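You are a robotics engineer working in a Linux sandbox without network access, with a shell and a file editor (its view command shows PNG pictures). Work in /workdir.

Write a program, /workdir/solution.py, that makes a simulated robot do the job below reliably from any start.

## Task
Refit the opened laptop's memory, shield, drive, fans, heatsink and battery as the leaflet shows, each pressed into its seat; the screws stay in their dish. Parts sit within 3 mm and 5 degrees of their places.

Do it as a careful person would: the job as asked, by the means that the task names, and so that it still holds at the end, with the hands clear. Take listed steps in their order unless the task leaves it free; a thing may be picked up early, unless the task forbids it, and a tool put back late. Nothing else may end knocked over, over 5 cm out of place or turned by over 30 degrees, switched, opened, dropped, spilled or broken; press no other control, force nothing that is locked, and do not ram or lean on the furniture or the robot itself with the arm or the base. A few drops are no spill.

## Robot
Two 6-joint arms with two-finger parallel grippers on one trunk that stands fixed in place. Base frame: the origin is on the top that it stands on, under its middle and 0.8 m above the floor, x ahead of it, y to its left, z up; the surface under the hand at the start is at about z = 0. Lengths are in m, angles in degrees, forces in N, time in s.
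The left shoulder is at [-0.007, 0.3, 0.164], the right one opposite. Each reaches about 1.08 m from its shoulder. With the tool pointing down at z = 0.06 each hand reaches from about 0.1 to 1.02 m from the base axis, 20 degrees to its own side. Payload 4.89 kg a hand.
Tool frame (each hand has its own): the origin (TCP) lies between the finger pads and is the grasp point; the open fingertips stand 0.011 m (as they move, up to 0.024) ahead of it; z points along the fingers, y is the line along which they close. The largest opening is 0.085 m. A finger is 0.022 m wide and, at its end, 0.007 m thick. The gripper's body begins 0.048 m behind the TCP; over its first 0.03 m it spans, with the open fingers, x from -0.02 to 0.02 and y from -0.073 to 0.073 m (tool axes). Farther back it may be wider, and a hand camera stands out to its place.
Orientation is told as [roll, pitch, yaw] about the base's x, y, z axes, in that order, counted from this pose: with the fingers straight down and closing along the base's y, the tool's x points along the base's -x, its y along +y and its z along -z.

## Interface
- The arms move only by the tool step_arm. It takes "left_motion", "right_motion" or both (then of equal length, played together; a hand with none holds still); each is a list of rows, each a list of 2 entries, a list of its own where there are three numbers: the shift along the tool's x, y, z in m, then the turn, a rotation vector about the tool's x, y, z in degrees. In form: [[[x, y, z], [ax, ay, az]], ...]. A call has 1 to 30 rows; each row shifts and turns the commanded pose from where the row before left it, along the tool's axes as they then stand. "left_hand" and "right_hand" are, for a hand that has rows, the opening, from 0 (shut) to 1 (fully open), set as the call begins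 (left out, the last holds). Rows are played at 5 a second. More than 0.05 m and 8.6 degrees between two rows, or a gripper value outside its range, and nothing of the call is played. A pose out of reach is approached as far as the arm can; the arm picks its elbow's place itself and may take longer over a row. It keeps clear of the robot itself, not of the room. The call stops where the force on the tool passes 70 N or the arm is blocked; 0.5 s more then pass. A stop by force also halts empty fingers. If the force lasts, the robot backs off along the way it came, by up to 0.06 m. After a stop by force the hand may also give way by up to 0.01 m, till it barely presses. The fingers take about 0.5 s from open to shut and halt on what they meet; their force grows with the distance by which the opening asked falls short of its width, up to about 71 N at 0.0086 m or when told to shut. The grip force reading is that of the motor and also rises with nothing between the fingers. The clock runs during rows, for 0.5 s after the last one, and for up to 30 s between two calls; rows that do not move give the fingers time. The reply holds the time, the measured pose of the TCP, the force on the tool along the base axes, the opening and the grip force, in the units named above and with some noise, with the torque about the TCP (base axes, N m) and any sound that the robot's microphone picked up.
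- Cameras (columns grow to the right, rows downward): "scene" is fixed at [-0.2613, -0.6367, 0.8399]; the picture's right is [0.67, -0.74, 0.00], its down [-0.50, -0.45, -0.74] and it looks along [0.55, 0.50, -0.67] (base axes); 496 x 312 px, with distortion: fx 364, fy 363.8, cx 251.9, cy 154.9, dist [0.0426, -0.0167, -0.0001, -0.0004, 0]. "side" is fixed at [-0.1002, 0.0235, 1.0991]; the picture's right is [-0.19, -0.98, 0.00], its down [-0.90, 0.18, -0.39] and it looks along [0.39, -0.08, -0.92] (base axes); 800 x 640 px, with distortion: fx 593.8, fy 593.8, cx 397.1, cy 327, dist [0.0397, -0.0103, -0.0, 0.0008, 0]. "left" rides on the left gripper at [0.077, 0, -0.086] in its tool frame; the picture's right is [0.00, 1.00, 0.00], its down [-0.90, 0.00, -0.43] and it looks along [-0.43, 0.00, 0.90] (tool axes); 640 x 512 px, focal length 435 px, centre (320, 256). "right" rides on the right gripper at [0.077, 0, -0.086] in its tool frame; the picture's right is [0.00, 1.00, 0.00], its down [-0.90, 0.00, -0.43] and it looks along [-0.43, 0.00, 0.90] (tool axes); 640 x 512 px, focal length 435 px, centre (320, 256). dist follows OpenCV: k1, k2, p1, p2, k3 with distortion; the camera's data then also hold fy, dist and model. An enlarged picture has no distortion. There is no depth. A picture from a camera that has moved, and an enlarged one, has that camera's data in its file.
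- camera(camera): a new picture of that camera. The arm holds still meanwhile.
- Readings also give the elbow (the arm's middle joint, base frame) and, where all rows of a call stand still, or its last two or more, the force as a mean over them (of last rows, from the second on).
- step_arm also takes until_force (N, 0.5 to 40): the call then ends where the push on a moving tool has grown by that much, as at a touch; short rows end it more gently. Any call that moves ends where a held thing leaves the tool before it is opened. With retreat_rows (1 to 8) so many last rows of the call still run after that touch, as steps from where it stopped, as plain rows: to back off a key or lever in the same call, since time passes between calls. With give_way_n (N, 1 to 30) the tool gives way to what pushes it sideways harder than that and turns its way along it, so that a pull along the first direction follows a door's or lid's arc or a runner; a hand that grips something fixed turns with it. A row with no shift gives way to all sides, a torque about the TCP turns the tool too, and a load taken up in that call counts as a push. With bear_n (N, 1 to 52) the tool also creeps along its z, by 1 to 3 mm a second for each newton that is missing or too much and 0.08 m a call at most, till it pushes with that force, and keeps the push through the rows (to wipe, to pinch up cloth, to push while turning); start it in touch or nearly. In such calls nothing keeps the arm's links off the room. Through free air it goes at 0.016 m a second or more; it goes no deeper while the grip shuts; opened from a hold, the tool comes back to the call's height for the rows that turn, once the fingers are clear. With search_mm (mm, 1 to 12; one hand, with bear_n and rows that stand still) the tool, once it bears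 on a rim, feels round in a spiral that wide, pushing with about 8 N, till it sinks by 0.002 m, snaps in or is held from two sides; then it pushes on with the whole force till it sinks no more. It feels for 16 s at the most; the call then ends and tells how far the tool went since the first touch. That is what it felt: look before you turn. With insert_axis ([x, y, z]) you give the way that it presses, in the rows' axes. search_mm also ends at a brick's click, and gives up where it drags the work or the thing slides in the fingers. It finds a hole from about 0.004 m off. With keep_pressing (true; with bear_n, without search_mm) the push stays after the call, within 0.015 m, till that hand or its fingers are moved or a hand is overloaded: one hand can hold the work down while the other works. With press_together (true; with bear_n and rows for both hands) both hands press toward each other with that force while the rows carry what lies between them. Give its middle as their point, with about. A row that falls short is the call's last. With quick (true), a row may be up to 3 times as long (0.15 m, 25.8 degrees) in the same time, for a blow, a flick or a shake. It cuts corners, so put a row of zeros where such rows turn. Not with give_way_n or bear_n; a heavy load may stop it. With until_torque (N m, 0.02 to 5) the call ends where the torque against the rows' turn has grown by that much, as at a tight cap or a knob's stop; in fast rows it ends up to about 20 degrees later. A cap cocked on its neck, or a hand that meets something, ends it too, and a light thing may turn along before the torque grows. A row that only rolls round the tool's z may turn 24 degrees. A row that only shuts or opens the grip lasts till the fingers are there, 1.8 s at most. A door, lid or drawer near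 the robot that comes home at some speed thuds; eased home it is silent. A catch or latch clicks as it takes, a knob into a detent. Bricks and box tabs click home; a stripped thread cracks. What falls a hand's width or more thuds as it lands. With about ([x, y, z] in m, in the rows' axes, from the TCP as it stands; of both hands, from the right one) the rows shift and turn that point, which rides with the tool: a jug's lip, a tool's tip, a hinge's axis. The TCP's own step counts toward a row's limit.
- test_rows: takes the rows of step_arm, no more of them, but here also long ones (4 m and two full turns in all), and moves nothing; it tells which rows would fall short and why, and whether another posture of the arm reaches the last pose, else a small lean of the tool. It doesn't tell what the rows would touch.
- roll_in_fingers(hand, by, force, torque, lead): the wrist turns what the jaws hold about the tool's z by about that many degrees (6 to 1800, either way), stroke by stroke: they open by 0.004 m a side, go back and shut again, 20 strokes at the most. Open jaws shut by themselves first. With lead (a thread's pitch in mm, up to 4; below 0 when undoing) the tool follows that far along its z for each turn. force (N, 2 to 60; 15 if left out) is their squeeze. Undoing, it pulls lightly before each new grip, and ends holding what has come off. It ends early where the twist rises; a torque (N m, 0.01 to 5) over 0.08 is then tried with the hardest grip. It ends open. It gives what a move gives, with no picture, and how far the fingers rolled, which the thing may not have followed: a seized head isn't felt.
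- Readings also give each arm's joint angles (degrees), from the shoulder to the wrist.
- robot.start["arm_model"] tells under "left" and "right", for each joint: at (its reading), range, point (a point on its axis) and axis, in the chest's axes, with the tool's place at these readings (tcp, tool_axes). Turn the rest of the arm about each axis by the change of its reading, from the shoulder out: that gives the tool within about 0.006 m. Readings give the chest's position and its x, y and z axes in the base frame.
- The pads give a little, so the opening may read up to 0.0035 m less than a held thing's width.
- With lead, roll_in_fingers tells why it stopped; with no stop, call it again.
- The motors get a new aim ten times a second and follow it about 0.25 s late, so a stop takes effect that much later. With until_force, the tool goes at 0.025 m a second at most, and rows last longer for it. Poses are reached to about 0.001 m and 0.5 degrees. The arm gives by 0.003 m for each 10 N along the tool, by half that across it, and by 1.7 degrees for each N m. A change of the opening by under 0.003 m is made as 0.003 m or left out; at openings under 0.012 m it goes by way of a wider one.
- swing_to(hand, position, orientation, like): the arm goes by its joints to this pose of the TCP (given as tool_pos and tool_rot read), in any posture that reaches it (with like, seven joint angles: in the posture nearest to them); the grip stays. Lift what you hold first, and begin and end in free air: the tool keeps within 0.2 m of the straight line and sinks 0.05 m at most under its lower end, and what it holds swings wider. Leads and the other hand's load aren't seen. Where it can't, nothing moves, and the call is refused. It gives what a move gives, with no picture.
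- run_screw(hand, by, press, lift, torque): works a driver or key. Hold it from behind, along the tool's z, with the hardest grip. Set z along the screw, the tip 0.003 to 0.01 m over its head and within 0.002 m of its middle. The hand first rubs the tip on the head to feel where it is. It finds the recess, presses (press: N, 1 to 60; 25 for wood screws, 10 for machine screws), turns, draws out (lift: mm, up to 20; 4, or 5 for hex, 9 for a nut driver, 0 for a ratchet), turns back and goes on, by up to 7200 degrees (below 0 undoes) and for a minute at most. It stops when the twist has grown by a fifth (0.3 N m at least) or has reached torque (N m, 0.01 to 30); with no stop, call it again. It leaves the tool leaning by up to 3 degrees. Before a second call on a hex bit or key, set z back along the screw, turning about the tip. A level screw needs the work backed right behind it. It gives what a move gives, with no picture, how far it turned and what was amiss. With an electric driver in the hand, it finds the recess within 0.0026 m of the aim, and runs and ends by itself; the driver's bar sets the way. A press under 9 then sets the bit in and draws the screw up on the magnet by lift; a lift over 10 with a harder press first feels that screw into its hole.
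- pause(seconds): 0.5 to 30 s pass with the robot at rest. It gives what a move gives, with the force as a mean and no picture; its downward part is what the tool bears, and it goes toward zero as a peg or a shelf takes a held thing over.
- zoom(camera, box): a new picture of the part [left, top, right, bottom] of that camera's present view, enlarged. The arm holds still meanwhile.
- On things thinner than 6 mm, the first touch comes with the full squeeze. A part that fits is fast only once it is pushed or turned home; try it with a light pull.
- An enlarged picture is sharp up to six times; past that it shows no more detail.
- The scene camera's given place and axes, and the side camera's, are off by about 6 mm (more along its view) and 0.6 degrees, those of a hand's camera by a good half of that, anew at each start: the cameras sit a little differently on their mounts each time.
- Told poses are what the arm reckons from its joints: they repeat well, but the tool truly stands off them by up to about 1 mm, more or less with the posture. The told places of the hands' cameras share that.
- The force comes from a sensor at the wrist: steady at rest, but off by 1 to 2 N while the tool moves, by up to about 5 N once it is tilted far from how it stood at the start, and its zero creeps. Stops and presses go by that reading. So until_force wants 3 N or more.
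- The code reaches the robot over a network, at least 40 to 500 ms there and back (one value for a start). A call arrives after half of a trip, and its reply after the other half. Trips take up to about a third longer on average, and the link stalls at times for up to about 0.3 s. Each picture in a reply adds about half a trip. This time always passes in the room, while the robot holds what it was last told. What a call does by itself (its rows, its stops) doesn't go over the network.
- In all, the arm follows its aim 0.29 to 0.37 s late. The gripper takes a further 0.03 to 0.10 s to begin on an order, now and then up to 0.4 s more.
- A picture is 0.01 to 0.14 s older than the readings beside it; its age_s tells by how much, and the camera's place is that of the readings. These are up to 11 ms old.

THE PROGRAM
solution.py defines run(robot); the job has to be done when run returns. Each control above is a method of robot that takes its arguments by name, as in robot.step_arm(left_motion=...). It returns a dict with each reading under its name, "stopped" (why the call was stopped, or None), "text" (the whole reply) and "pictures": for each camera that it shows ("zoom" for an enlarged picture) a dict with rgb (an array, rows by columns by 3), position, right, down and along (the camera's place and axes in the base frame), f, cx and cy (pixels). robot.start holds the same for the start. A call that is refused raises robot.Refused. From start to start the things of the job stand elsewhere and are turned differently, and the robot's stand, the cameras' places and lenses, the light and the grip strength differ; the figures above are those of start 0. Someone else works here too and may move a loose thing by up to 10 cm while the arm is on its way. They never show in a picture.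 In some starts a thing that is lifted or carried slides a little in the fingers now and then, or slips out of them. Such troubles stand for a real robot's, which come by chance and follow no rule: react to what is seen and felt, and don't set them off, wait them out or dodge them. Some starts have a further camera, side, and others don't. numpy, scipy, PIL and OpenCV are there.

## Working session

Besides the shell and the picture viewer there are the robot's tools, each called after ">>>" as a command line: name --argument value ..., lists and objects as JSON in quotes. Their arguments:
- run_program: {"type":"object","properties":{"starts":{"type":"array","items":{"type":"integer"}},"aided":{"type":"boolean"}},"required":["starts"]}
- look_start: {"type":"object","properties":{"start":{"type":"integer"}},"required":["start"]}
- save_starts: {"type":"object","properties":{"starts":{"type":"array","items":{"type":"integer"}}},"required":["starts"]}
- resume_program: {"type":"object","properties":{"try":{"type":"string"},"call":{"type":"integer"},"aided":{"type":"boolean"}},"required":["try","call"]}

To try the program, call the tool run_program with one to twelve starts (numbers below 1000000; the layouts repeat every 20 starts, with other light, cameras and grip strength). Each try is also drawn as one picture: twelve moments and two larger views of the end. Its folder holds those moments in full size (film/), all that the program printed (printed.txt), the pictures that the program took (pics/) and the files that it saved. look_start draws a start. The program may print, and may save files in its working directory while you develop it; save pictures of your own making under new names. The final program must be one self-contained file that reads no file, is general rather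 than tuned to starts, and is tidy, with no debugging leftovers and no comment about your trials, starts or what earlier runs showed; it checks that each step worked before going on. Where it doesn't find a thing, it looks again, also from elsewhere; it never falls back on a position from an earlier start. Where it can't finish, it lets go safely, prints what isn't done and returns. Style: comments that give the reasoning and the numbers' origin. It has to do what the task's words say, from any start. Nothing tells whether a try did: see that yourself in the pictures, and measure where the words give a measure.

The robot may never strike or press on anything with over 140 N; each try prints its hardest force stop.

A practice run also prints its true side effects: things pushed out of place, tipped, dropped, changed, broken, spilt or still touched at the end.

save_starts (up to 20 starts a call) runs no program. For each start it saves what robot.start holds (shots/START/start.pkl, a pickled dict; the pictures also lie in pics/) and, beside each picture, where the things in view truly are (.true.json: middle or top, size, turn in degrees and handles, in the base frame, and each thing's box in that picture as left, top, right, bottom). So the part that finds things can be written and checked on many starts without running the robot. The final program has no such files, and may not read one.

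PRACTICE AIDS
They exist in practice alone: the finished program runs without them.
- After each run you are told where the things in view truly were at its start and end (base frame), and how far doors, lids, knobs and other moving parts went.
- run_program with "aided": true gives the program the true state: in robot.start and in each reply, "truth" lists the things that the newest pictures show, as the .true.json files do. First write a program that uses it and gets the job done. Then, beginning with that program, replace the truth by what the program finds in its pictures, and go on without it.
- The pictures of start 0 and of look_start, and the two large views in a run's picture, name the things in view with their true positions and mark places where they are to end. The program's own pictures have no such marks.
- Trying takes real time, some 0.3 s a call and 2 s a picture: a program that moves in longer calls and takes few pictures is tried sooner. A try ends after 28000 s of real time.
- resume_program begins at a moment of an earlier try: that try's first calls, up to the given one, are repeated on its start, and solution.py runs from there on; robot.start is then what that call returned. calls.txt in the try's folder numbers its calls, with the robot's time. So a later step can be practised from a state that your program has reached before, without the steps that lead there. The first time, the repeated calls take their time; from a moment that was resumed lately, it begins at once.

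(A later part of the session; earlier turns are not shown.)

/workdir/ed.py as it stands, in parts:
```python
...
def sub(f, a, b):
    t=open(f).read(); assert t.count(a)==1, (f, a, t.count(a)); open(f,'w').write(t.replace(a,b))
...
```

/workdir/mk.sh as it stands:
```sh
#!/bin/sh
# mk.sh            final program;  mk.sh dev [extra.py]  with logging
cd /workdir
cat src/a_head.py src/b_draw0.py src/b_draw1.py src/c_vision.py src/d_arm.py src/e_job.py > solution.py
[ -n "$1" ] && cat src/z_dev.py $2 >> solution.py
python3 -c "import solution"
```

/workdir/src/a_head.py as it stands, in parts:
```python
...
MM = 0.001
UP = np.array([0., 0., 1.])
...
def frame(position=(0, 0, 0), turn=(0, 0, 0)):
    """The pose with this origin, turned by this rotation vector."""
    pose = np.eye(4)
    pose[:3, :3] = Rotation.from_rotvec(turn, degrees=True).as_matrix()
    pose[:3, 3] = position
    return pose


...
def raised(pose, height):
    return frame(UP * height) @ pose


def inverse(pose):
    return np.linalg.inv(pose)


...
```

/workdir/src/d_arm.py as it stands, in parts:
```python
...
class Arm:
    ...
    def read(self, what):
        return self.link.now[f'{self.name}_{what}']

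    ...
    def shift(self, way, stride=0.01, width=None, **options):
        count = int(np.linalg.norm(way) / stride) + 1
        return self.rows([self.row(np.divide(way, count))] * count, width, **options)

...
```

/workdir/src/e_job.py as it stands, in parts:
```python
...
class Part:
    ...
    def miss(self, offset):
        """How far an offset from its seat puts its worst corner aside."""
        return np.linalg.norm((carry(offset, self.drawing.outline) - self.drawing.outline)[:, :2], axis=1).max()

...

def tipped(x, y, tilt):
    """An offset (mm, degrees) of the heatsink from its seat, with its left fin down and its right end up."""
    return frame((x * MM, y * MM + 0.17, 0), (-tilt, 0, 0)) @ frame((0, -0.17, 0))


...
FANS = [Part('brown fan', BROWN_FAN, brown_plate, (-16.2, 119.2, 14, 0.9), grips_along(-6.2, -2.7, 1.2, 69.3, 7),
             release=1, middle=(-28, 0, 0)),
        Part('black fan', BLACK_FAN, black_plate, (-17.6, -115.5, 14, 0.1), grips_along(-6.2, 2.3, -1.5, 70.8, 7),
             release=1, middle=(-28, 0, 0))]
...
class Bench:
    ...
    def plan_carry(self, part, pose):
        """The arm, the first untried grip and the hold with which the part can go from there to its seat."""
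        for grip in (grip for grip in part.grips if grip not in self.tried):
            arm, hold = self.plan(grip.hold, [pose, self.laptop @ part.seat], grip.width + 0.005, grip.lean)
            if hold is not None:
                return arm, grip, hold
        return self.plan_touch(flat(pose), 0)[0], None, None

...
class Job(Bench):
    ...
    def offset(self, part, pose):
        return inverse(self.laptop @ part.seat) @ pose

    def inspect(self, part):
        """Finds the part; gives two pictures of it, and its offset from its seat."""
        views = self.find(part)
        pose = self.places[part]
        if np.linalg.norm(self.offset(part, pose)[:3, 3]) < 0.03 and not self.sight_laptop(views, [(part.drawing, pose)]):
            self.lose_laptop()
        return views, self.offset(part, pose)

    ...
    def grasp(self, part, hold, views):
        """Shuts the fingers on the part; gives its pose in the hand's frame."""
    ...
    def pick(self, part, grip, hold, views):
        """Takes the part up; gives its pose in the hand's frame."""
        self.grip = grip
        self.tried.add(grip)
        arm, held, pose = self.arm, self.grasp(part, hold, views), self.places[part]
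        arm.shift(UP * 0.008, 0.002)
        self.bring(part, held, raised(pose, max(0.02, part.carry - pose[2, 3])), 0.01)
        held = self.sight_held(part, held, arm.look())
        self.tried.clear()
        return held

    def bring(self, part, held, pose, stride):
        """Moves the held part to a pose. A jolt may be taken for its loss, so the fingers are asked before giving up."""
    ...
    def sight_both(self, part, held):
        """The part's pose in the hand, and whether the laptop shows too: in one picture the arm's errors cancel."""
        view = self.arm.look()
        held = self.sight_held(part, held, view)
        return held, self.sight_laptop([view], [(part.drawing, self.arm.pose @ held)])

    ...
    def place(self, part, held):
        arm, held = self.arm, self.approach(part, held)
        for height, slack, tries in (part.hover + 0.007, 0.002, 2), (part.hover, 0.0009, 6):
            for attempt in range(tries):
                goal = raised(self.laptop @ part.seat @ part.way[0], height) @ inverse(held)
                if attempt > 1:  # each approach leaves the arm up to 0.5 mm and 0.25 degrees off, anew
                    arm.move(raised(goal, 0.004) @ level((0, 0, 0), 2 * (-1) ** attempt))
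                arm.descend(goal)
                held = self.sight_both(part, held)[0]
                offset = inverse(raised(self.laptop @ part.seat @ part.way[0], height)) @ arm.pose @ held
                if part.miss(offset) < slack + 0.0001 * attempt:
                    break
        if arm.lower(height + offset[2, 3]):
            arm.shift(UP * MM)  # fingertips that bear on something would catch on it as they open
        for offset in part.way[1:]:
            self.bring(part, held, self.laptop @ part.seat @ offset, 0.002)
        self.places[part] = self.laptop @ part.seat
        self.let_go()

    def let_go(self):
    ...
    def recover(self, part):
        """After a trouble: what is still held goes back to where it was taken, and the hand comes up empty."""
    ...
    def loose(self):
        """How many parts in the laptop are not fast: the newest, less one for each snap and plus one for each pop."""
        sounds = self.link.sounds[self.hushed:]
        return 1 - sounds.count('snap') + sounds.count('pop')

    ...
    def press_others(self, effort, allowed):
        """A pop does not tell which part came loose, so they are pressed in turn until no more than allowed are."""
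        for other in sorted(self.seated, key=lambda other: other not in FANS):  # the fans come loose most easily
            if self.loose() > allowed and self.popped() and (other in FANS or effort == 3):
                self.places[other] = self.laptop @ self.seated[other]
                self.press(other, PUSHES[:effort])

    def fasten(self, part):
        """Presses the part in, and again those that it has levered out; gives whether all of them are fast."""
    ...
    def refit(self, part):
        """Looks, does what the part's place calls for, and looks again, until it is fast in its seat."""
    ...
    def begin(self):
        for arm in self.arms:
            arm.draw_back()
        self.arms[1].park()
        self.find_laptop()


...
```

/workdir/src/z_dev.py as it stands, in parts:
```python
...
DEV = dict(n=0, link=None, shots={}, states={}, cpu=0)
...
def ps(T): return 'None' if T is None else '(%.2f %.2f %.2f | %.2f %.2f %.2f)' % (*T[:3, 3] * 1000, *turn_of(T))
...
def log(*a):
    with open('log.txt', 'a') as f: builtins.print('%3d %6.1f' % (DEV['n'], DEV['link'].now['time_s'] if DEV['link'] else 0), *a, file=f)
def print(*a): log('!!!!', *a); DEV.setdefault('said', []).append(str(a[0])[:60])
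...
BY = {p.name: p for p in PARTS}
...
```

View /workdir/v/a.png

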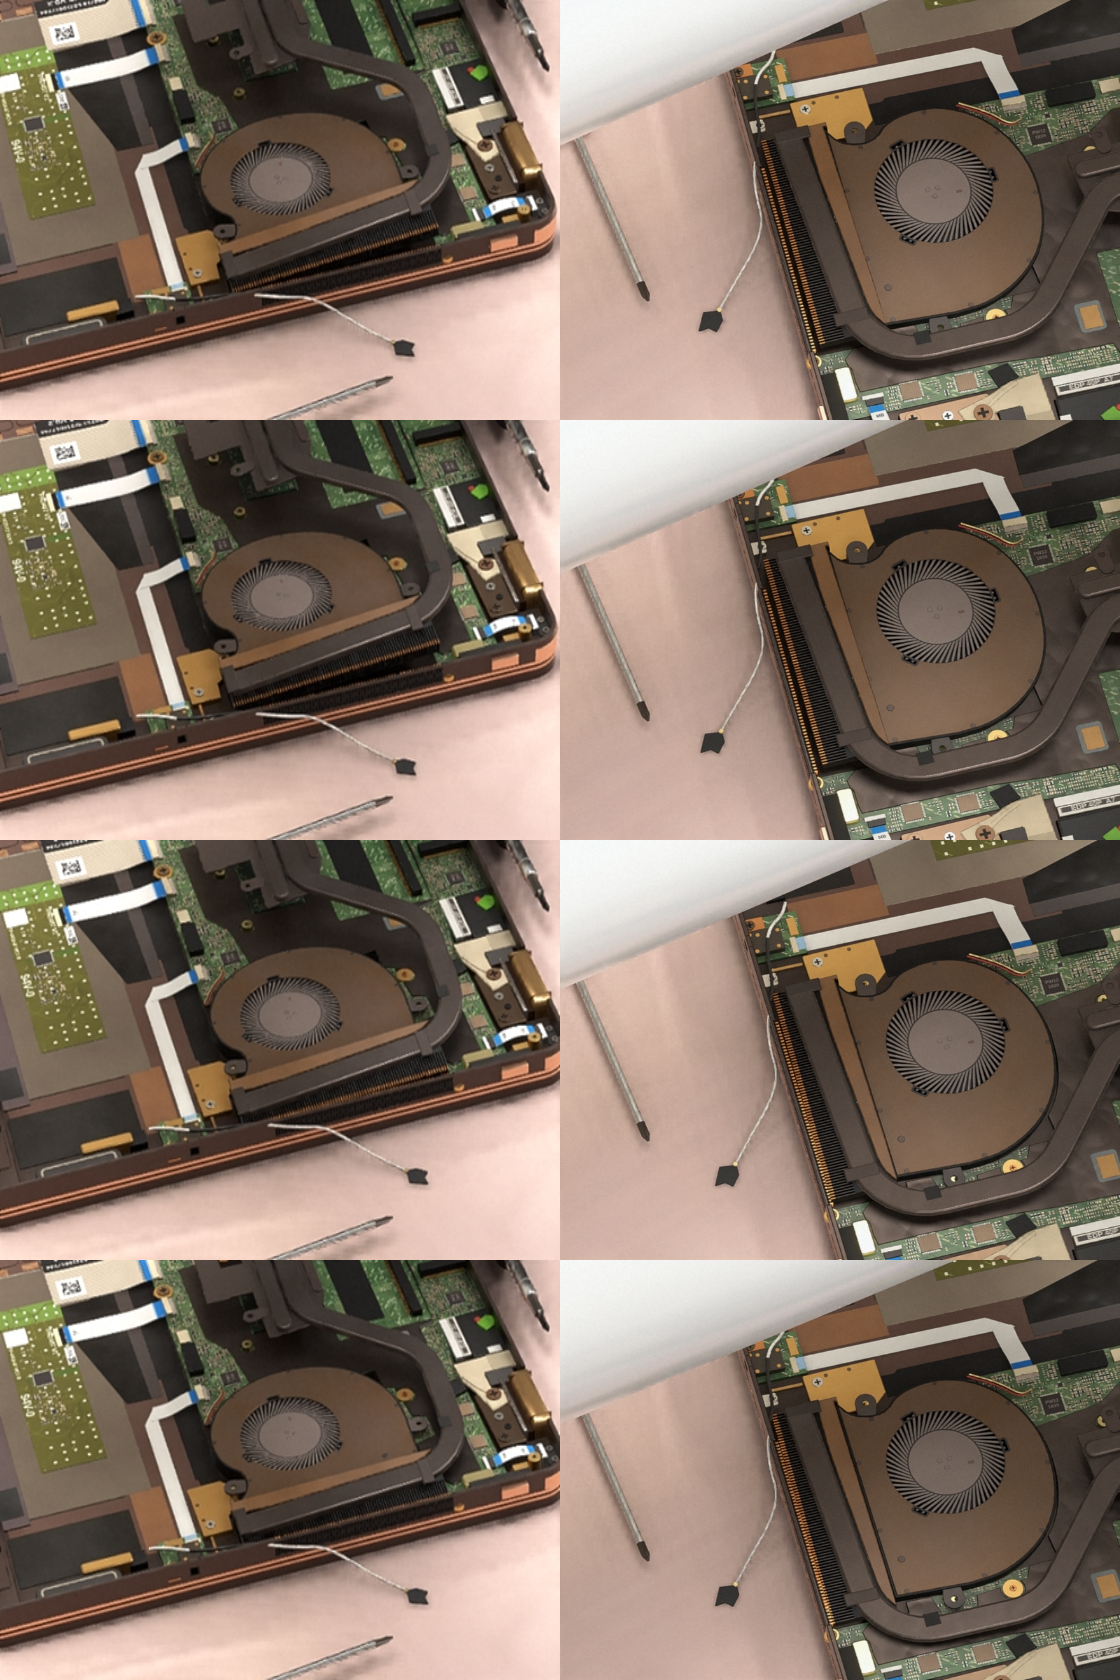

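```bash
cd /workdir && cp -r src src_bak_0100 && cat ed.py && python3 - <<'EOF'
from ed import *
sub(E, '''        arm, held, pose = self.arm, self.grasp(part, hold, views), self.places[part]
        arm.shift(UP * 0.008, 0.002)
''', '''        arm, held, pose = self.arm, self.grasp(part, hold, views), self.places[part]
        if len(part.way) > 1 and part.miss(self.offset(part, pose)) < 0.008:  # it comes out the way it went in
            pose = raised(pose @ part.way[0], MM)
            self.bring(part, held, pose, 0.002)
        arm.shift(UP * 0.008, 0.002)
''')
sub(E, '''        for offset in part.way[1:]:
            self.bring(part, held, self.laptop @ part.seat @ offset, 0.002)
''', '''        for offset in part.way[1:]:
            if offset is part.way[-1]:
                held = self.sight_both(part, held)[0]
            self.bring(part, held, self.laptop @ part.seat @ offset, 0.002)
''')
sub(E, '''def tipped(x, y, tilt):
    """An offset (mm, degrees) of the heatsink from its seat, with its left fin down and its right end up."""
    return frame((x * MM, y * MM + 0.17, 0), (-tilt, 0, 0)) @ frame((0, -0.17, 0))
''', '''def tipped(x, y, tilt, yaw=0.):
    """An offset (mm, degrees) of the heatsink from its seat, turned about its left fin so that its right end is up."""
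    return frame((x * MM, y * MM + 0.17, 0), (-tilt, 0, yaw)) @ frame((0, -0.17, 0))
''')
EOF
cat > exp.py <<'EOF'

def dev_run(robot):
    rng = np.random.default_rng(int(robot.start['pictures']['left']['rgb'].sum()) % 100000)
    job = Job(robot); job.begin(); H = BY['heatsink']
    for g in H.grips: g.least_overlap = 0.0015
    for part in FANS: job.refit(part)
    old = Job.let_go
    def let_go(job):
        if job.taken is not None and DEV.get('pre') == 0:
            held = job.sight_both(H, inverse(job.arm.pose) @ job.laptop @ H.seat @ H.way[-1])[0]
            DEV['pre'] = job.offset(H, job.arm.pose @ held); DEV['F'] = job.arm.read('contact_force'), job.arm.read('torque')
        old(job)
    Job.let_go = let_go
    views = None
    for cycle in range(8):
        try:
            y0, ox, y, yaw, tilt = rng.choice([0.4, 1.2]), rng.choice([0, 2.5]), rng.uniform(-0.2, 1.4), rng.uniform(-0.6, 0), rng.choice([0.6, 1.4])
            H.way = [tipped(-6, y0, 2.5), tipped(-6, y0, 2.5), tipped(ox, y0, 2.5), tipped(0, y, 2.2, yaw), tipped(0, y, tilt, yaw)]
            if views is None: views, off = job.inspect(H)
            job.tried.clear(); h0 = len(job.link.sounds); DEV['pre'] = None
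            arm, grip, hold = job.plan_carry(H, job.places[H])
            v, views = views, None
            held = job.pick(H, grip, hold, v); h1 = len(job.link.sounds); DEV['pre'] = 0
            job.place(H, held)
            views, off = job.inspect(H)
            log('CYCLE', 'y0 %.1f ox %.1f y %.2f yaw %.2f tilt %.1f' % (y0, ox, y, yaw, tilt), 'pre', ps(DEV['pre']), 'post', ps(off), 'F', *DEV['F'], job.arm.name, ''.join(w[0] for w in job.link.sounds[h0:h1]) + '/' + ''.join(w[0] for w in job.link.sounds[h1:]), 'loose', job.loose())
            if cycle == 7 and H.miss(off) < 0.002: log('FAST', job.fasten(H))
            elif job.loose() > 1 and H.miss(off) < 0.003: job.press_others(2, 1); views = None
        except Trouble as t:
            print(t); DEV['pre'] = None; job.recover(H)
EOF
sed -i 's/if job.taken is not None and DEV.get(.pre.) == 0:/if job.taken is not None and isinstance(DEV.get("pre"), int):/' exp.py; ./mk.sh dev exp.py
```

```text
A,C,D,E,Z=['/workdir/src/%s.py'%f for f in('a_head','c_vision','d_arm','e_job','z_dev')]
def sub(f, a, b):
    t=open(f).read(); assert t.count(a)==1, (f, a, t.count(a)); open(f,'w').write(t.replace(a,b))
def cut(f, a, b, new):
    t=open(f).read(); i=t.index(a); j=t.index(b,i) if b else len(t); open(f,'w').write(t[:i]+new+t[j:])
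```

>>> run_program --starts '[0,1,3,7,9,12,14,18]' --aided true

```text
start 0: the program ran to its end; ended at 1011 s after 523 calls; force stops 0; side effects: none; picture: runs/092_start0/film.png
truly, at the start (base frame, m): memory module middle [0.235, 0.12, 0.016], turned -90.0 degrees; memory shield middle [0.17, 0.12, 0.013], turned -90.0 degrees; teal ssd middle [0.203, 0.025, 0.016], turned 0.0 degrees; brown cooling fan middle [0.191, 0.317, 0.018], turned -90.0 degrees; black cooling fan middle [0.195, 0.227, 0.018], turned -90.0 degrees; heatsink middle [0.342, 0.181, 0.016], turned -90.0 degrees; laptop battery middle [0.474, -0.43, 0.005], turned -90.0 degrees; bit magnetiser middle [0.435, -0.021, 0.01], turned -90.0 degrees; laptop leaflet middle [0.584, -0.058, 0.133], turned -90.0 degrees; laptop parts rest middle [0.265, 0.175, 0.008], turned -90.0 degrees; red screwdriver middle [0.33, -0.062, 0.007], turned 98.0 degrees; drive tester middle [0.59, -0.66, 0.012], turned -90.0 degrees; test button middle [0.584, -0.693, 0.026], slid to -0.0 (shut 0.0, open 0.002); red antenna lead middle [0.362, -0.503, 0.045], turned to 150.0 degrees (shut 0.0, open 150.0); drive tester plug middle [0.728, -0.8, 0.15], turned -90.0 degrees; right fan wheel middle [0.203, 0.22, 0.018], turned to -0.0 degrees (shut 0.0, open 360.0)
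truly, at the end (base frame, m): memory module middle [0.235, 0.12, 0.016], turned -90.0 degrees; memory shield middle [0.17, 0.12, 0.013], turned -90.0 degrees; teal ssd middle [0.203, 0.025, 0.016], turned 0.0 degrees; brown cooling fan middle [0.238, -0.194, 0.011], turned -86.0 degrees; black cooling fan middle [0.262, -0.418, 0.011], turned -88.0 degrees; heatsink middle [0.24, -0.312, 0.015], turned -84.0 degrees; laptop battery middle [0.474, -0.43, 0.005], turned -90.0 degrees; right fan wheel middle [0.271, -0.424, 0.011], turned to -0.1 degrees (shut 0.0, open 360.0); usb board connector latch middle [0.299, -0.386, 0.012], turned to -0.0 degrees (shut 0.0, open 90.0); sensor connector latch middle [0.297, -0.357, 0.012], turned to -0.0 degrees (shut 0.0, open 90.0); blue precision screwdriver middle [0.137, -0.289, 0.011], turned 5.0 degrees; backlight connector latch middle [0.296, -0.346, 0.012], turned to -0.0 degrees (shut 0.0, open 90.0); opened laptop middle [0.276, -0.308, 0.012], turned -85.0 degrees; usb board ribbon cable middle [0.316, -0.385, 0.009], turned to -0.0 degrees (shut 0.0, open 50.0); sensor ribbon cable middle [0.309, -0.355, 0.01], turned to -0.0 degrees (shut 0.0, open 50.0); backlight ribbon cable middle [0.307, -0.345, 0.01], turned to -0.0 degrees (shut 0.0, open 50.0)
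truly, parts that move: test button slides from 0 (shut) to 2 (open) mm: -0 at the start, -0 to -0 on the way, -0 at the end; red antenna lead turns from 0 (shut) to 150 (open) degrees: 150 at the start, 150 to 150 on the way, 150 at the end; right fan wheel turns from 0 (shut) to 360 (open) degrees: -0 at the start, -0.2 to 0.4 on the way, -0.1 at the end; left fan wheel turns from 0 (shut) to 360 (open) degrees: 0 at the start, -0.3 to 0 on the way, -0.1 at the end; usb board ribbon cable turns from 0 (shut) to 50 (open) degrees: -0 at the start, -0 to -0 on the way, -0 at the end; white antenna lead turns from 0 (shut) to 150 (open) degrees: 0 at the start, 0 to 0 on the way, 0 at the end; keyboard connector latch turns from 0 (shut) to 90 (open) degrees: -0 at the start, -0 to -0 on the way, -0 at the end; keyboard ribbon cable turns from 0 (shut) to 50 (open) degrees: -0 at the start, -0 to -0 on the way, 0 at the end
real 1735 s; 2 troubles; sspspsppsspspspspsppsp 2 seated

start 1: the program ran to its end; ended at 902 s after 554 calls; force stops 0; side effects: none; picture: runs/092_start1/film.png
truly, at the start (base frame, m): memory module middle [0.235, 0.12, 0.016], turned -90.0 degrees; memory shield middle [0.17, 0.12, 0.013], turned -90.0 degrees; teal ssd middle [0.203, 0.025, 0.016], turned 0.0 degrees; brown cooling fan middle [0.191, 0.317, 0.018], turned -90.0 degrees; black cooling fan middle [0.195, 0.227, 0.018], turned -90.0 degrees; heatsink middle [0.342, 0.181, 0.016], turned -90.0 degrees; laptop battery middle [0.474, -0.43, 0.005], turned -90.0 degrees; laptop leaflet middle [0.581, -0.005, 0.133], turned -91.0 degrees; bit magnetiser middle [0.435, -0.021, 0.01], turned -90.0 degrees; red screwdriver middle [0.33, -0.062, 0.007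], turned 98.0 degrees; laptop parts rest middle [0.265, 0.175, 0.008], turned -90.0 degrees; touchpad ribbon cable middle [0.338, -0.276, 0.009], turned to -0.0 degrees (shut 0.0, open 50.0); touchpad connector latch middle [0.314, -0.276, 0.012], turned to -0.0 degrees (shut 0.0, open 90.0); keyboard ribbon cable middle [0.338, -0.314, 0.009], turned to -0.0 degrees (shut 0.0, open 50.0); keyboard connector latch middle [0.314, -0.314, 0.012], turned to -0.0 degrees (shut 0.0, open 90.0); audio board ribbon cable middle [0.325, -0.217, 0.01], turned to -0.0 degrees (shut 0.0, open 50.0)
truly, at the end (base frame, m): memory module middle [0.235, 0.12, 0.016], turned -90.0 degrees; memory shield middle [0.17, 0.12, 0.013], turned -90.0 degrees; teal ssd middle [0.203, 0.025, 0.016], turned 0.0 degrees; brown cooling fan middle [0.269, -0.183, 0.011], turned -91.0 degrees; black cooling fan middle [0.271, -0.408, 0.011], turned -92.0 degrees; heatsink middle [0.258, -0.299, 0.016], turned -90.0 degrees; laptop battery middle [0.474, -0.43, 0.005], turned -90.0 degrees; opened laptop middle [0.295, -0.301, 0.012], turned -90.0 degrees; blue precision screwdriver middle [0.152, -0.287, 0.011], turned 1.0 degrees; keyboard connector latch middle [0.312, -0.314, 0.012], turned to -0.0 degrees (shut 0.0, open 90.0); backlight connector latch middle [0.312, -0.34, 0.012], turned to -0.0 degrees (shut 0.0, open 90.0); sensor connector latch middle [0.312, -0.351, 0.012], turned to -0.0 degrees (shut 0.0, open 90.0); laptop lid middle [0.296, -0.301, 0.003], turned to -0.0 degrees (shut 0.0, open 135.0); touchpad connector latch middle [0.311, -0.277, 0.012], turned to -0.0 degrees (shut 0.0, open 90.0); backlight ribbon cable middle [0.323, -0.34, 0.01], turned to -0.0 degrees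 (shut 0.0, open 50.0); usb board connector latch middle [0.311, -0.38, 0.012], turned to -0.0 degrees (shut 0.0, open 90.0)
truly, parts that move: touchpad ribbon cable turns from 0 (shut) to 50 (open) degrees: -0 at the start, -0 to -0 on the way, 0 at the end; touchpad connector latch turns from 0 (shut) to 90 (open) degrees: -0 at the start, -0 to -0 on the way, -0 at the end; keyboard ribbon cable turns from 0 (shut) to 50 (open) degrees: -0 at the start, -0 to -0 on the way, -0 at the end; keyboard connector latch turns from 0 (shut) to 90 (open) degrees: -0 at the start, -0 to -0 on the way, -0 at the end; audio board ribbon cable turns from 0 (shut) to 50 (open) degrees: -0 at the start, -0 to -0 on the way, -0 at the end; right fan wheel turns from 0 (shut) to 360 (open) degrees: -0 at the start, -0 to 0.5 on the way, 0.3 at the end; backlight connector latch turns from 0 (shut) to 90 (open) degrees: -0 at the start, -0 to -0 on the way, -0 at the end; sensor connector latch turns from 0 (shut) to 90 (open) degrees: -0 at the start, -0 to -0 on the way, -0 at the end
real 1577 s; 0 troubles; sspspspspspsps 2 seated

start 3: the program ran to its end; ended at 827 s after 405 calls; force stops 0; side effects: none; picture: runs/092_start3/film.png
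truly, at the start (base frame, m): memory module middle [0.228, 0.127, 0.016], turned -91.0 degrees; memory shield middle [0.163, 0.129, 0.013], turned -91.0 degrees; teal ssd middle [0.194, 0.033, 0.016], turned -1.0 degrees; brown cooling fan middle [0.189, 0.325, 0.018], turned -91.0 degrees; black cooling fan middle [0.19, 0.235, 0.018], turned -91.0 degrees; heatsink middle [0.337, 0.186, 0.016], turned -91.0 degrees; laptop battery middle [0.474, -0.43, 0.005], turned -90.0 degrees; bit magnetiser middle [0.435, -0.021, 0.01], turned -90.0 degrees; touchpad ribbon cable middle [0.338, -0.276, 0.009], turned to -0.0 degrees (shut 0.0, open 50.0); laptop parts rest middle [0.259, 0.182, 0.008], turned -91.0 degrees; touchpad connector latch middle [0.314, -0.276, 0.012], turned to -0.0 degrees (shut 0.0, open 90.0); keyboard ribbon cable middle [0.338, -0.314, 0.009], turned to -0.0 degrees (shut 0.0, open 50.0); audio board ribbon cable middle [0.325, -0.217, 0.01], turned to -0.0 degrees (shut 0.0, open 50.0); keyboard connector latch middle [0.314, -0.314, 0.012], turned to -0.0 degrees (shut 0.0, open 90.0); audio board connector latch middle [0.314, -0.218, 0.012], turned to -0.0 degrees (shut 0.0, open 90.0); red screwdriver middle [0.33, -0.062, 0.007], turned 98.0 degrees
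truly, at the end (base frame, m): memory module middle [0.228, 0.127, 0.016], turned -91.0 degrees; memory shield middle [0.163, 0.129, 0.013], turned -91.0 degrees; teal ssd middle [0.194, 0.033, 0.016], turned -1.0 degrees; brown cooling fan middle [0.241, -0.202, 0.011], turned -84.0 degrees; black cooling fan middle [0.263, -0.426, 0.011], turned -83.0 degrees; heatsink middle [0.238, -0.319, 0.016], turned -86.0 degrees; laptop battery middle [0.474, -0.43, 0.005], turned -90.0 degrees; right fan wheel middle [0.272, -0.432, 0.011], turned to 0.3 degrees (shut 0.0, open 360.0); usb board connector latch middle [0.3, -0.394, 0.012], turned to -0.0 degrees (shut 0.0, open 90.0); sensor connector latch middle [0.299, -0.365, 0.012], turned to -0.0 degrees (shut 0.0, open 90.0); blue precision screwdriver middle [0.139, -0.289, 0.011], turned 5.0 degrees; opened laptop middle [0.278, -0.316, 0.012], turned -85.0 degrees; backlight connector latch middle [0.298, -0.354, 0.012], turned to -0.0 degrees (shut 0.0, open 90.0); usb board ribbon cable middle [0.317, -0.393, 0.009], turned to -0.0 degrees (shut 0.0, open 50.0); sensor ribbon cable middle [0.311, -0.364, 0.01], turned to -0.0 degrees (shut 0.0, open 50.0); backlight ribbon cable middle [0.309, -0.353, 0.01], turned to -0.0 degrees (shut 0.0, open 50.0)
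truly, parts that move: touchpad ribbon cable turns from 0 (shut) to 50 (open) degrees: -0 at the start, -0 to -0 on the way, -0 at the end; touchpad connector latch turns from 0 (shut) to 90 (open) degrees: -0 at the start, -0 to -0 on the way, -0 at the end; keyboard ribbon cable turns from 0 (shut) to 50 (open) degrees: -0 at the start, -0 to -0 on the way, -0 at the end; audio board ribbon cable turns from 0 (shut) to 50 (open) degrees: -0 at the start, -0 to -0 on the way, -0 at the end; keyboard connector latch turns from 0 (shut) to 90 (open) degrees: -0 at the start, -0 to -0 on the way, -0 at the end; audio board connector latch turns from 0 (shut) to 90 (open) degrees: -0 at the start, -0 to -0 on the way, -0 at the end; right fan wheel turns from 0 (shut) to 360 (open) degrees: -0 at the start, -0 to 0.3 on the way, 0.3 at the end; backlight ribbon cable turns from 0 (shut) to 50 (open) degrees: -0 at the start, -0 to -0 on the way, -0 at the end
real 1471 s; 3 troubles; sspspspspspspsps 2 seated

start 7: the program ran to its end; ended at 1036 s after 613 calls; force stops 0; side effects: none; picture: runs/092_start7/film.png
truly, at the start (base frame, m): memory module middle [0.235, 0.12, 0.016], turned -90.0 degrees; memory shield middle [0.17, 0.12, 0.013], turned -90.0 degrees; teal ssd middle [0.203, 0.025, 0.016], turned 0.0 degrees; brown cooling fan middle [0.191, 0.317, 0.018], turned -90.0 degrees; black cooling fan middle [0.195, 0.227, 0.018], turned -90.0 degrees; heatsink middle [0.342, 0.181, 0.016], turned -90.0 degrees; laptop battery middle [0.474, -0.43, 0.005], turned -90.0 degrees; laptop leaflet middle [0.585, -0.047, 0.133], turned -89.0 degrees; bit magnetiser middle [0.435, -0.021, 0.01], turned -90.0 degrees; red screwdriver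 middle [0.33, -0.062, 0.007], turned 98.0 degrees; drive tester middle [0.59, -0.66, 0.012], turned -90.0 degrees; laptop parts rest middle [0.265, 0.175, 0.008], turned -90.0 degrees; white antenna lead middle [0.271, -0.104, 0.005], turned to 0.0 degrees (shut 0.0, open 150.0); test button middle [0.584, -0.693, 0.026], slid to -0.0 (shut 0.0, open 0.002); drive tester plug middle [0.728, -0.8, 0.15], turned -90.0 degrees; right fan wheel middle [0.203, 0.22, 0.018], turned to -0.0 degrees (shut 0.0, open 360.0)
truly, at the end (base frame, m): memory module middle [0.235, 0.12, 0.016], turned -90.0 degrees; memory shield middle [0.17, 0.12, 0.013], turned -90.0 degrees; teal ssd middle [0.203, 0.025, 0.016], turned 0.0 degrees; brown cooling fan middle [0.245, -0.197, 0.011], turned -88.0 degrees; black cooling fan middle [0.262, -0.421, 0.011], turned -87.0 degrees; heatsink middle [0.243, -0.315, 0.013], turned -87.0 degrees; laptop battery middle [0.474, -0.43, 0.005], turned -90.0 degrees; right fan wheel middle [0.27, -0.428, 0.011], turned to 0.3 degrees (shut 0.0, open 360.0); usb board connector latch middle [0.3, -0.391, 0.012], turned to -0.0 degrees (shut 0.0, open 90.0); blue precision screwdriver middle [0.142, -0.289, 0.011], turned 3.0 degrees; sensor connector latch middle [0.299, -0.362, 0.012], turned to -0.0 degrees (shut 0.0, open 90.0); backlight connector latch middle [0.299, -0.351, 0.012], turned to -0.0 degrees (shut 0.0, open 90.0); opened laptop middle [0.279, -0.313, 0.012], turned -87.0 degrees; usb board ribbon cable middle [0.317, -0.391, 0.009], turned to 0.0 degrees (shut 0.0, open 50.0); sensor ribbon cable middle [0.311, -0.361, 0.01], turned to -0.0 degrees (shut 0.0, open 50.0); backlight ribbon cable middle [0.31, -0.35, 0.01],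 turned to -0.0 degrees (shut 0.0, open 50.0)
truly, parts that move: white antenna lead turns from 0 (shut) to 150 (open) degrees: 0 at the start, 0 to 0 on the way, 0 at the end; test button slides from 0 (shut) to 2 (open) mm: -0 at the start, -0 to -0 on the way, -0 at the end; right fan wheel turns from 0 (shut) to 360 (open) degrees: -0 at the start, -0 to 0.6 on the way, 0.3 at the end; audio board connector latch turns from 0 (shut) to 90 (open) degrees: -0 at the start, -0 to -0 on the way, -0 at the end; left fan wheel turns from 0 (shut) to 360 (open) degrees: 0 at the start, -0.9 to 0 on the way, -0.7 at the end; audio board ribbon cable turns from 0 (shut) to 50 (open) degrees: -0 at the start, -0 to -0 on the way, -0 at the end; keyboard connector latch turns from 0 (shut) to 90 (open) degrees: -0 at the start, -0 to -0 on the way, -0 at the end; keyboard ribbon cable turns from 0 (shut) to 50 (open) degrees: -0 at the start, -0 to -0 on the way, -0 at the end
real 1812 s; 2 troubles; ssppspspspspspspspsps 2 seated

start 9: the program ran to its end; ended at 932 s after 523 calls; force stops 0; side effects: none; picture: runs/092_start9/film.png
truly, at the start (base frame, m): memory module middle [0.235, 0.12, 0.016], turned -90.0 degrees; memory shield middle [0.17, 0.12, 0.013], turned -90.0 degrees; teal ssd middle [0.203, 0.025, 0.016], turned 0.0 degrees; brown cooling fan middle [0.191, 0.317, 0.018], turned -90.0 degrees; black cooling fan middle [0.195, 0.227, 0.018], turned -90.0 degrees; heatsink middle [0.342, 0.181, 0.016], turned -90.0 degrees; laptop battery middle [0.474, -0.43, 0.005], turned -90.0 degrees; bit magnetiser middle [0.435, -0.021, 0.01], turned -90.0 degrees; laptop leaflet middle [0.581, -0.048, 0.133], turned -92.0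 degrees; red screwdriver middle [0.33, -0.062, 0.007], turned 98.0 degrees; touchpad ribbon cable middle [0.338, -0.276, 0.009], turned to -0.0 degrees (shut 0.0, open 50.0); touchpad connector latch middle [0.314, -0.276, 0.012], turned to -0.0 degrees (shut 0.0, open 90.0); audio board ribbon cable middle [0.325, -0.217, 0.01], turned to -0.0 degrees (shut 0.0, open 50.0); audio board connector latch middle [0.314, -0.218, 0.012], turned to -0.0 degrees (shut 0.0, open 90.0); keyboard ribbon cable middle [0.338, -0.314, 0.009], turned to -0.0 degrees (shut 0.0, open 50.0); keyboard connector latch middle [0.314, -0.314, 0.012], turned to -0.0 degrees (shut 0.0, open 90.0)
truly, at the end (base frame, m): memory module middle [0.235, 0.12, 0.016], turned -90.0 degrees; memory shield middle [0.17, 0.12, 0.013], turned -90.0 degrees; teal ssd middle [0.203, 0.025, 0.016], turned 0.0 degrees; brown cooling fan middle [0.27, -0.183, 0.011], turned -89.0 degrees; black cooling fan middle [0.274, -0.407, 0.011], turned -93.0 degrees; heatsink middle [0.261, -0.301, 0.015], turned -89.0 degrees; laptop battery middle [0.474, -0.43, 0.005], turned -90.0 degrees; opened laptop middle [0.297, -0.3, 0.012], turned -90.0 degrees; laptop lid middle [0.298, -0.3, 0.003], turned to -0.0 degrees (shut 0.0, open 135.0); touchpad connector latch middle [0.313, -0.276, 0.012], turned to -0.0 degrees (shut 0.0, open 90.0); keyboard connector latch middle [0.314, -0.313, 0.012], turned to -0.0 degrees (shut 0.0, open 90.0); backlight connector latch middle [0.314, -0.339, 0.012], turned to -0.0 degrees (shut 0.0, open 90.0); touchpad ribbon cable middle [0.336, -0.276, 0.009], turned to 0.0 degrees (shut 0.0, open 50.0); sensor connector latch middle [0.314, -0.35, 0.012], turned to -0.0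 degrees (shut 0.0, open 90.0); keyboard ribbon cable middle [0.337, -0.314, 0.009], turned to -0.0 degrees (shut 0.0, open 50.0); backlight ribbon cable middle [0.325, -0.339, 0.01], turned to -0.0 degrees (shut 0.0, open 50.0)
truly, parts that move: touchpad ribbon cable turns from 0 (shut) to 50 (open) degrees: -0 at the start, -0 to -0 on the way, 0 at the end; touchpad connector latch turns from 0 (shut) to 90 (open) degrees: -0 at the start, -0 to -0 on the way, -0 at the end; audio board ribbon cable turns from 0 (shut) to 50 (open) degrees: -0 at the start, -0 to -0 on the way, -0 at the end; audio board connector latch turns from 0 (shut) to 90 (open) degrees: -0 at the start, -0 to -0 on the way, -0 at the end; keyboard ribbon cable turns from 0 (shut) to 50 (open) degrees: -0 at the start, -0 to -0 on the way, -0 at the end; keyboard connector latch turns from 0 (shut) to 90 (open) degrees: -0 at the start, -0 to -0 on the way, -0 at the end; backlight connector latch turns from 0 (shut) to 90 (open) degrees: -0 at the start, -0 to -0 on the way, -0 at the end; backlight ribbon cable turns from 0 (shut) to 50 (open) degrees: -0 at the start, -0 to -0 on the way, -0 at the end
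real 1627 s; 0 troubles; sspsppspsspspspsps 2 seated

start 12: the program ran to its end; ended at 985 s after 560 calls; force stops 0; side effects: none; picture: runs/092_start12/film.png
truly, at the start (base frame, m): memory module middle [0.281, 0.48, 0.016], turned -89.0 degrees; memory shield middle [0.216, 0.479, 0.013], turned -89.0 degrees; teal ssd middle [0.251, 0.385, 0.016], turned 1.0 degrees; brown cooling fan middle [0.233, 0.677, 0.018], turned -89.0 degrees; black cooling fan middle [0.239, 0.586, 0.018], turned -89.0 degrees; heatsink middle [0.387, 0.543, 0.016], turned -89.0 degrees; laptop battery middle [0.524, -0.08, 0.005], turned -90.0 degrees; keyboard connector latch middle [0.365, 0.036, 0.012], turned to -0.0 degrees (shut 0.0, open 90.0); touchpad connector latch middle [0.364, 0.074, 0.012], turned to -0.0 degrees (shut 0.0, open 90.0); keyboard ribbon cable middle [0.388, 0.036, 0.009], turned to -0.0 degrees (shut 0.0, open 50.0); touchpad ribbon cable middle [0.388, 0.073, 0.009], turned to -0.0 degrees (shut 0.0, open 50.0); backlight ribbon cable middle [0.376, 0.011, 0.01], turned to -0.0 degrees (shut 0.0, open 50.0); sensor ribbon cable middle [0.377, 0.0, 0.01], turned to -0.0 degrees (shut 0.0, open 50.0); opened laptop middle [0.348, 0.05, 0.012], turned -90.0 degrees; usb board connector latch middle [0.364, -0.029, 0.012], turned to -0.0 degrees (shut 0.0, open 90.0); laptop lid middle [0.349, 0.05, 0.003], turned to -0.0 degrees (shut 0.0, open 135.0)
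truly, at the end (base frame, m): memory module middle [0.281, 0.479, 0.016], turned -89.0 degrees; memory shield middle [0.216, 0.479, 0.013], turned -89.0 degrees; teal ssd middle [0.251, 0.385, 0.016], turned 1.0 degrees; brown cooling fan middle [0.287, 0.152, 0.011], turned -82.0 degrees; black cooling fan middle [0.313, -0.071, 0.011], turned -87.0 degrees; heatsink middle [0.29, 0.033, 0.015], turned -85.0 degrees; laptop battery middle [0.524, -0.08, 0.005], turned -90.0 degrees; opened laptop middle [0.325, 0.038, 0.012], turned -84.0 degrees; blue precision screwdriver middle [0.186, 0.06, 0.011], turned 6.0 degrees; keyboard connector latch middle [0.343, 0.026, 0.012], turned to -0.0 degrees (shut 0.0, open 90.0); backlight connector latch middle [0.346, 0.001, 0.012], turned to -0.0 degrees (shut 0.0, open 90.0); touchpad connector latch middle [0.339, 0.063, 0.012], turned to -0.0 degrees (shut 0.0, open 90.0); laptop lid middle [0.327, 0.038, 0.003], turned to -0.0 degrees (shut 0.0, open 135.0); sensor connector latch middle [0.347, -0.01, 0.012], turned to -0.0 degrees (shut 0.0, open 90.0); backlight ribbon cable middle [0.357, 0.002, 0.01], turned to 0.0 degrees (shut 0.0, open 50.0); sensor ribbon cable middle [0.359, -0.009, 0.01], turned to -0.0 degrees (shut 0.0, open 50.0)
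truly, parts that move: keyboard connector latch turns from 0 (shut) to 90 (open) degrees: -0 at the start, -0 to -0 on the way, -0 at the end; touchpad connector latch turns from 0 (shut) to 90 (open) degrees: -0 at the start, -0 to -0 on the way, -0 at the end; keyboard ribbon cable turns from 0 (shut) to 50 (open) degrees: -0 at the start, -0 to -0 on the way, -0 at the end; touchpad ribbon cable turns from 0 (shut) to 50 (open) degrees: -0 at the start, -0 to -0 on the way, -0 at the end; backlight ribbon cable turns from 0 (shut) to 50 (open) degrees: -0 at the start, -0 to -0 on the way, 0 at the end; sensor ribbon cable turns from 0 (shut) to 50 (open) degrees: -0 at the start, -0 to -0 on the way, -0 at the end; usb board connector latch turns from 0 (shut) to 90 (open) degrees: -0 at the start, -0 to -0 on the way, -0 at the end; laptop lid turns from 0 (shut) to 135 (open) degrees: -0 at the start, -0 to -0 on the way, -0 at the end
real 1784 s; 1 troubles; sspspspspspsppspspspspspsspspsps 2 seated

start 14: the program ran to its end; ended at 1214 s after 663 calls; force stops 0; side effects: none; picture: runs/092_start14/film.png
truly, at the start (base frame, m): memory module middle [0.282, 0.471, 0.016], turned -89.0 degrees; memory shield middle [0.217, 0.47, 0.013], turned -89.0 degrees; teal ssd middle [0.252, 0.376, 0.016], turned 1.0 degrees; brown cooling fan middle [0.235, 0.668, 0.018], turned -89.0 degrees; black cooling fan middle [0.24, 0.577, 0.018], turned -89.0 degrees; heatsink middle [0.388, 0.534, 0.016], turned -89.0 degrees; laptop battery middle [0.524, -0.08, 0.005], turned -90.0 degrees; touchpad connector latch middle [0.364, 0.074, 0.012], turned to -0.0 degrees (shut 0.0, open 90.0); keyboard connector latch middle [0.364,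 0.036, 0.012], turned to -0.0 degrees (shut 0.0, open 90.0); touchpad ribbon cable middle [0.388, 0.074, 0.009], turned to -0.0 degrees (shut 0.0, open 50.0); keyboard ribbon cable middle [0.388, 0.036, 0.009], turned to -0.0 degrees (shut 0.0, open 50.0); backlight connector latch middle [0.365, 0.011, 0.012], turned to -0.0 degrees (shut 0.0, open 90.0); backlight ribbon cable middle [0.376, 0.011, 0.01], turned to -0.0 degrees (shut 0.0, open 50.0); sensor connector latch middle [0.365, 0.0, 0.012], turned to -0.0 degrees (shut 0.0, open 90.0); opened laptop middle [0.348, 0.05, 0.012], turned -90.0 degrees; sensor ribbon cable middle [0.377, 0.0, 0.01], turned to -0.0 degrees (shut 0.0, open 50.0)
truly, at the end (base frame, m): memory module middle [0.282, 0.471, 0.016], turned -89.0 degrees; memory shield middle [0.217, 0.47, 0.013], turned -89.0 degrees; teal ssd middle [0.252, 0.376, 0.016], turned 1.0 degrees; brown cooling fan middle [0.318, 0.169, 0.011], turned -91.0 degrees; black cooling fan middle [0.322, -0.056, 0.011], turned -92.0 degrees; heatsink middle [0.309, 0.051, 0.015], turned -89.0 degrees; laptop battery middle [0.524, -0.08, 0.005], turned -90.0 degrees; opened laptop middle [0.346, 0.051, 0.012], turned -90.0 degrees; laptop lid middle [0.347, 0.051, 0.003], turned to -0.0 degrees (shut 0.0, open 135.0); keyboard connector latch middle [0.362, 0.038, 0.012], turned to -0.0 degrees (shut 0.0, open 90.0); touchpad connector latch middle [0.362, 0.075, 0.012], turned to -0.0 degrees (shut 0.0, open 90.0); backlight connector latch middle [0.363, 0.012, 0.012], turned to -0.0 degrees (shut 0.0, open 90.0); sensor connector latch middle [0.363, 0.001, 0.012], turned to -0.0 degrees (shut 0.0, open 90.0); touchpad ribbon cable middle [0.385, 0.075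, 0.009], turned to 0.0 degrees (shut 0.0, open 50.0); keyboard ribbon cable middle [0.385, 0.037, 0.009], turned to 0.0 degrees (shut 0.0, open 50.0); backlight ribbon cable middle [0.374, 0.012, 0.01], turned to -0.0 degrees (shut 0.0, open 50.0)
truly, parts that move: touchpad connector latch turns from 0 (shut) to 90 (open) degrees: -0 at the start, -0 to -0 on the way, -0 at the end; keyboard connector latch turns from 0 (shut) to 90 (open) degrees: -0 at the start, -0 to -0 on the way, -0 at the end; touchpad ribbon cable turns from 0 (shut) to 50 (open) degrees: -0 at the start, -0 to -0 on the way, 0 at the end; keyboard ribbon cable turns from 0 (shut) to 50 (open) degrees: -0 at the start, -0 to -0 on the way, 0 at the end; backlight connector latch turns from 0 (shut) to 90 (open) degrees: -0 at the start, -0 to -0 on the way, -0 at the end; backlight ribbon cable turns from 0 (shut) to 50 (open) degrees: -0 at the start, -0 to -0 on the way, -0 at the end; sensor connector latch turns from 0 (shut) to 90 (open) degrees: -0 at the start, -0 to -0 on the way, -0 at the end; sensor ribbon cable turns from 0 (shut) to 50 (open) degrees: -0 at the start, -0 to -0 on the way, -0 at the end
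real 1963 s; 8 troubles; sspspspsppspspsspspspsps 2 seated

start 18: the program ran to its end; ended at 760 s after 406 calls; force stops 1, the hardest at 70 N; side effects: none; picture: runs/092_start18/film.png
truly, at the start (base frame, m): memory module middle [0.227, 0.735, 0.016], turned -92.0 degrees; memory shield middle [0.162, 0.738, 0.013], turned -92.0 degrees; teal ssd middle [0.191, 0.642, 0.016], turned -2.0 degrees; brown cooling fan middle [0.19, 0.934, 0.018], turned -92.0 degrees; black cooling fan middle [0.191, 0.843, 0.018], turned -92.0 degrees; heatsink middle [0.336, 0.792, 0.016], turned -92.0 degrees; laptop battery middle [0.474, 0.17, 0.005], turned -90.0 degrees; red antenna lead middle [0.363, 0.097, 0.045], turned to 150.0 degrees (shut 0.0, open 150.0); tweezers leg middle [0.313, 0.057, 0.004], turned to -0.0 degrees (shut 0.0, open 3.0); steel tweezers middle [0.323, 0.063, 0.005], turned -90.0 degrees; nylon spudger middle [0.38, -0.035, 0.003], turned 87.0 degrees; left fan wheel middle [0.202, 0.936, 0.018], turned to 0.0 degrees (shut 0.0, open 360.0); laptop parts rest middle [0.259, 0.789, 0.008], turned -92.0 degrees; right fan wheel middle [0.198, 0.836, 0.018], turned to -0.0 degrees (shut 0.0, open 360.0); usb board ribbon cable middle [0.331, 0.22, 0.009], turned to -0.0 degrees (shut 0.0, open 50.0); usb board connector latch middle [0.314, 0.221, 0.012], turned to -0.0 degrees (shut 0.0, open 90.0)
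truly, at the end (base frame, m): memory module middle [0.227, 0.735, 0.016], turned -92.0 degrees; memory shield middle [0.162, 0.738, 0.013], turned -92.0 degrees; teal ssd middle [0.191, 0.642, 0.016], turned -2.0 degrees; brown cooling fan middle [0.237, 0.395, 0.011], turned -84.0 degrees; black cooling fan middle [0.253, 0.171, 0.011], turned -88.0 degrees; heatsink middle [0.233, 0.278, 0.016], turned -86.0 degrees; laptop battery middle [0.474, 0.17, 0.005], turned -90.0 degrees; left fan wheel middle [0.249, 0.399, 0.011], turned to -2.6 degrees (shut 0.0, open 360.0); audio board connector latch middle [0.281, 0.362, 0.012], turned to -0.0 degrees (shut 0.0, open 90.0); laptop power button middle [0.164, 0.454, 0.012], slid to -0.0 (shut 0.0, open 0.001); white antenna lead middle [0.232, 0.474, 0.005], turned to 0.0 degrees (shut 0.0, open 150.0); audio board ribbon cable middle [0.292, 0.364, 0.01], turned to 0.0 degrees (shut 0.0, open 50.0); touchpad connector latch middle [0.285, 0.304, 0.012], turned to -0.0 degrees (shut 0.0, open 90.0); opened laptop middle [0.27, 0.279, 0.012], turned -87.0 degrees; touchpad ribbon cable middle [0.308, 0.305, 0.009], turned to -0.0 degrees (shut 0.0, open 50.0); laptop lid middle [0.271, 0.279, 0.003], turned to -0.0 degrees (shut 0.0, open 135.0)
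truly, parts that move: red antenna lead turns from 0 (shut) to 150 (open) degrees: 150 at the start, 150 to 150 on the way, 150 at the end; tweezers leg turns from 0 (shut) to 3 (open) degrees: -0 at the start, -0 to -0 on the way, -0 at the end; left fan wheel turns from 0 (shut) to 360 (open) degrees: 0 at the start, -2.6 to 0 on the way, -2.6 at the end; right fan wheel turns from 0 (shut) to 360 (open) degrees: -0 at the start, -0 to 1 on the way, 0.7 at the end; usb board ribbon cable turns from 0 (shut) to 50 (open) degrees: -0 at the start, -0 to -0 on the way, -0 at the end; usb board connector latch turns from 0 (shut) to 90 (open) degrees: -0 at the start, -0 to -0 on the way, -0 at the end; test button slides from 0 (shut) to 2 (open) mm: -0 at the start, -0 to -0 on the way, -0 at the end; spray pump head slides from 0 (shut) to 6 (open) mm: -0 at the start, -0 to -0 on the way, -0 at the end
real 1397 s; 5 troubles; sspspspspspspspspspspspspspspsp 2 seated
```

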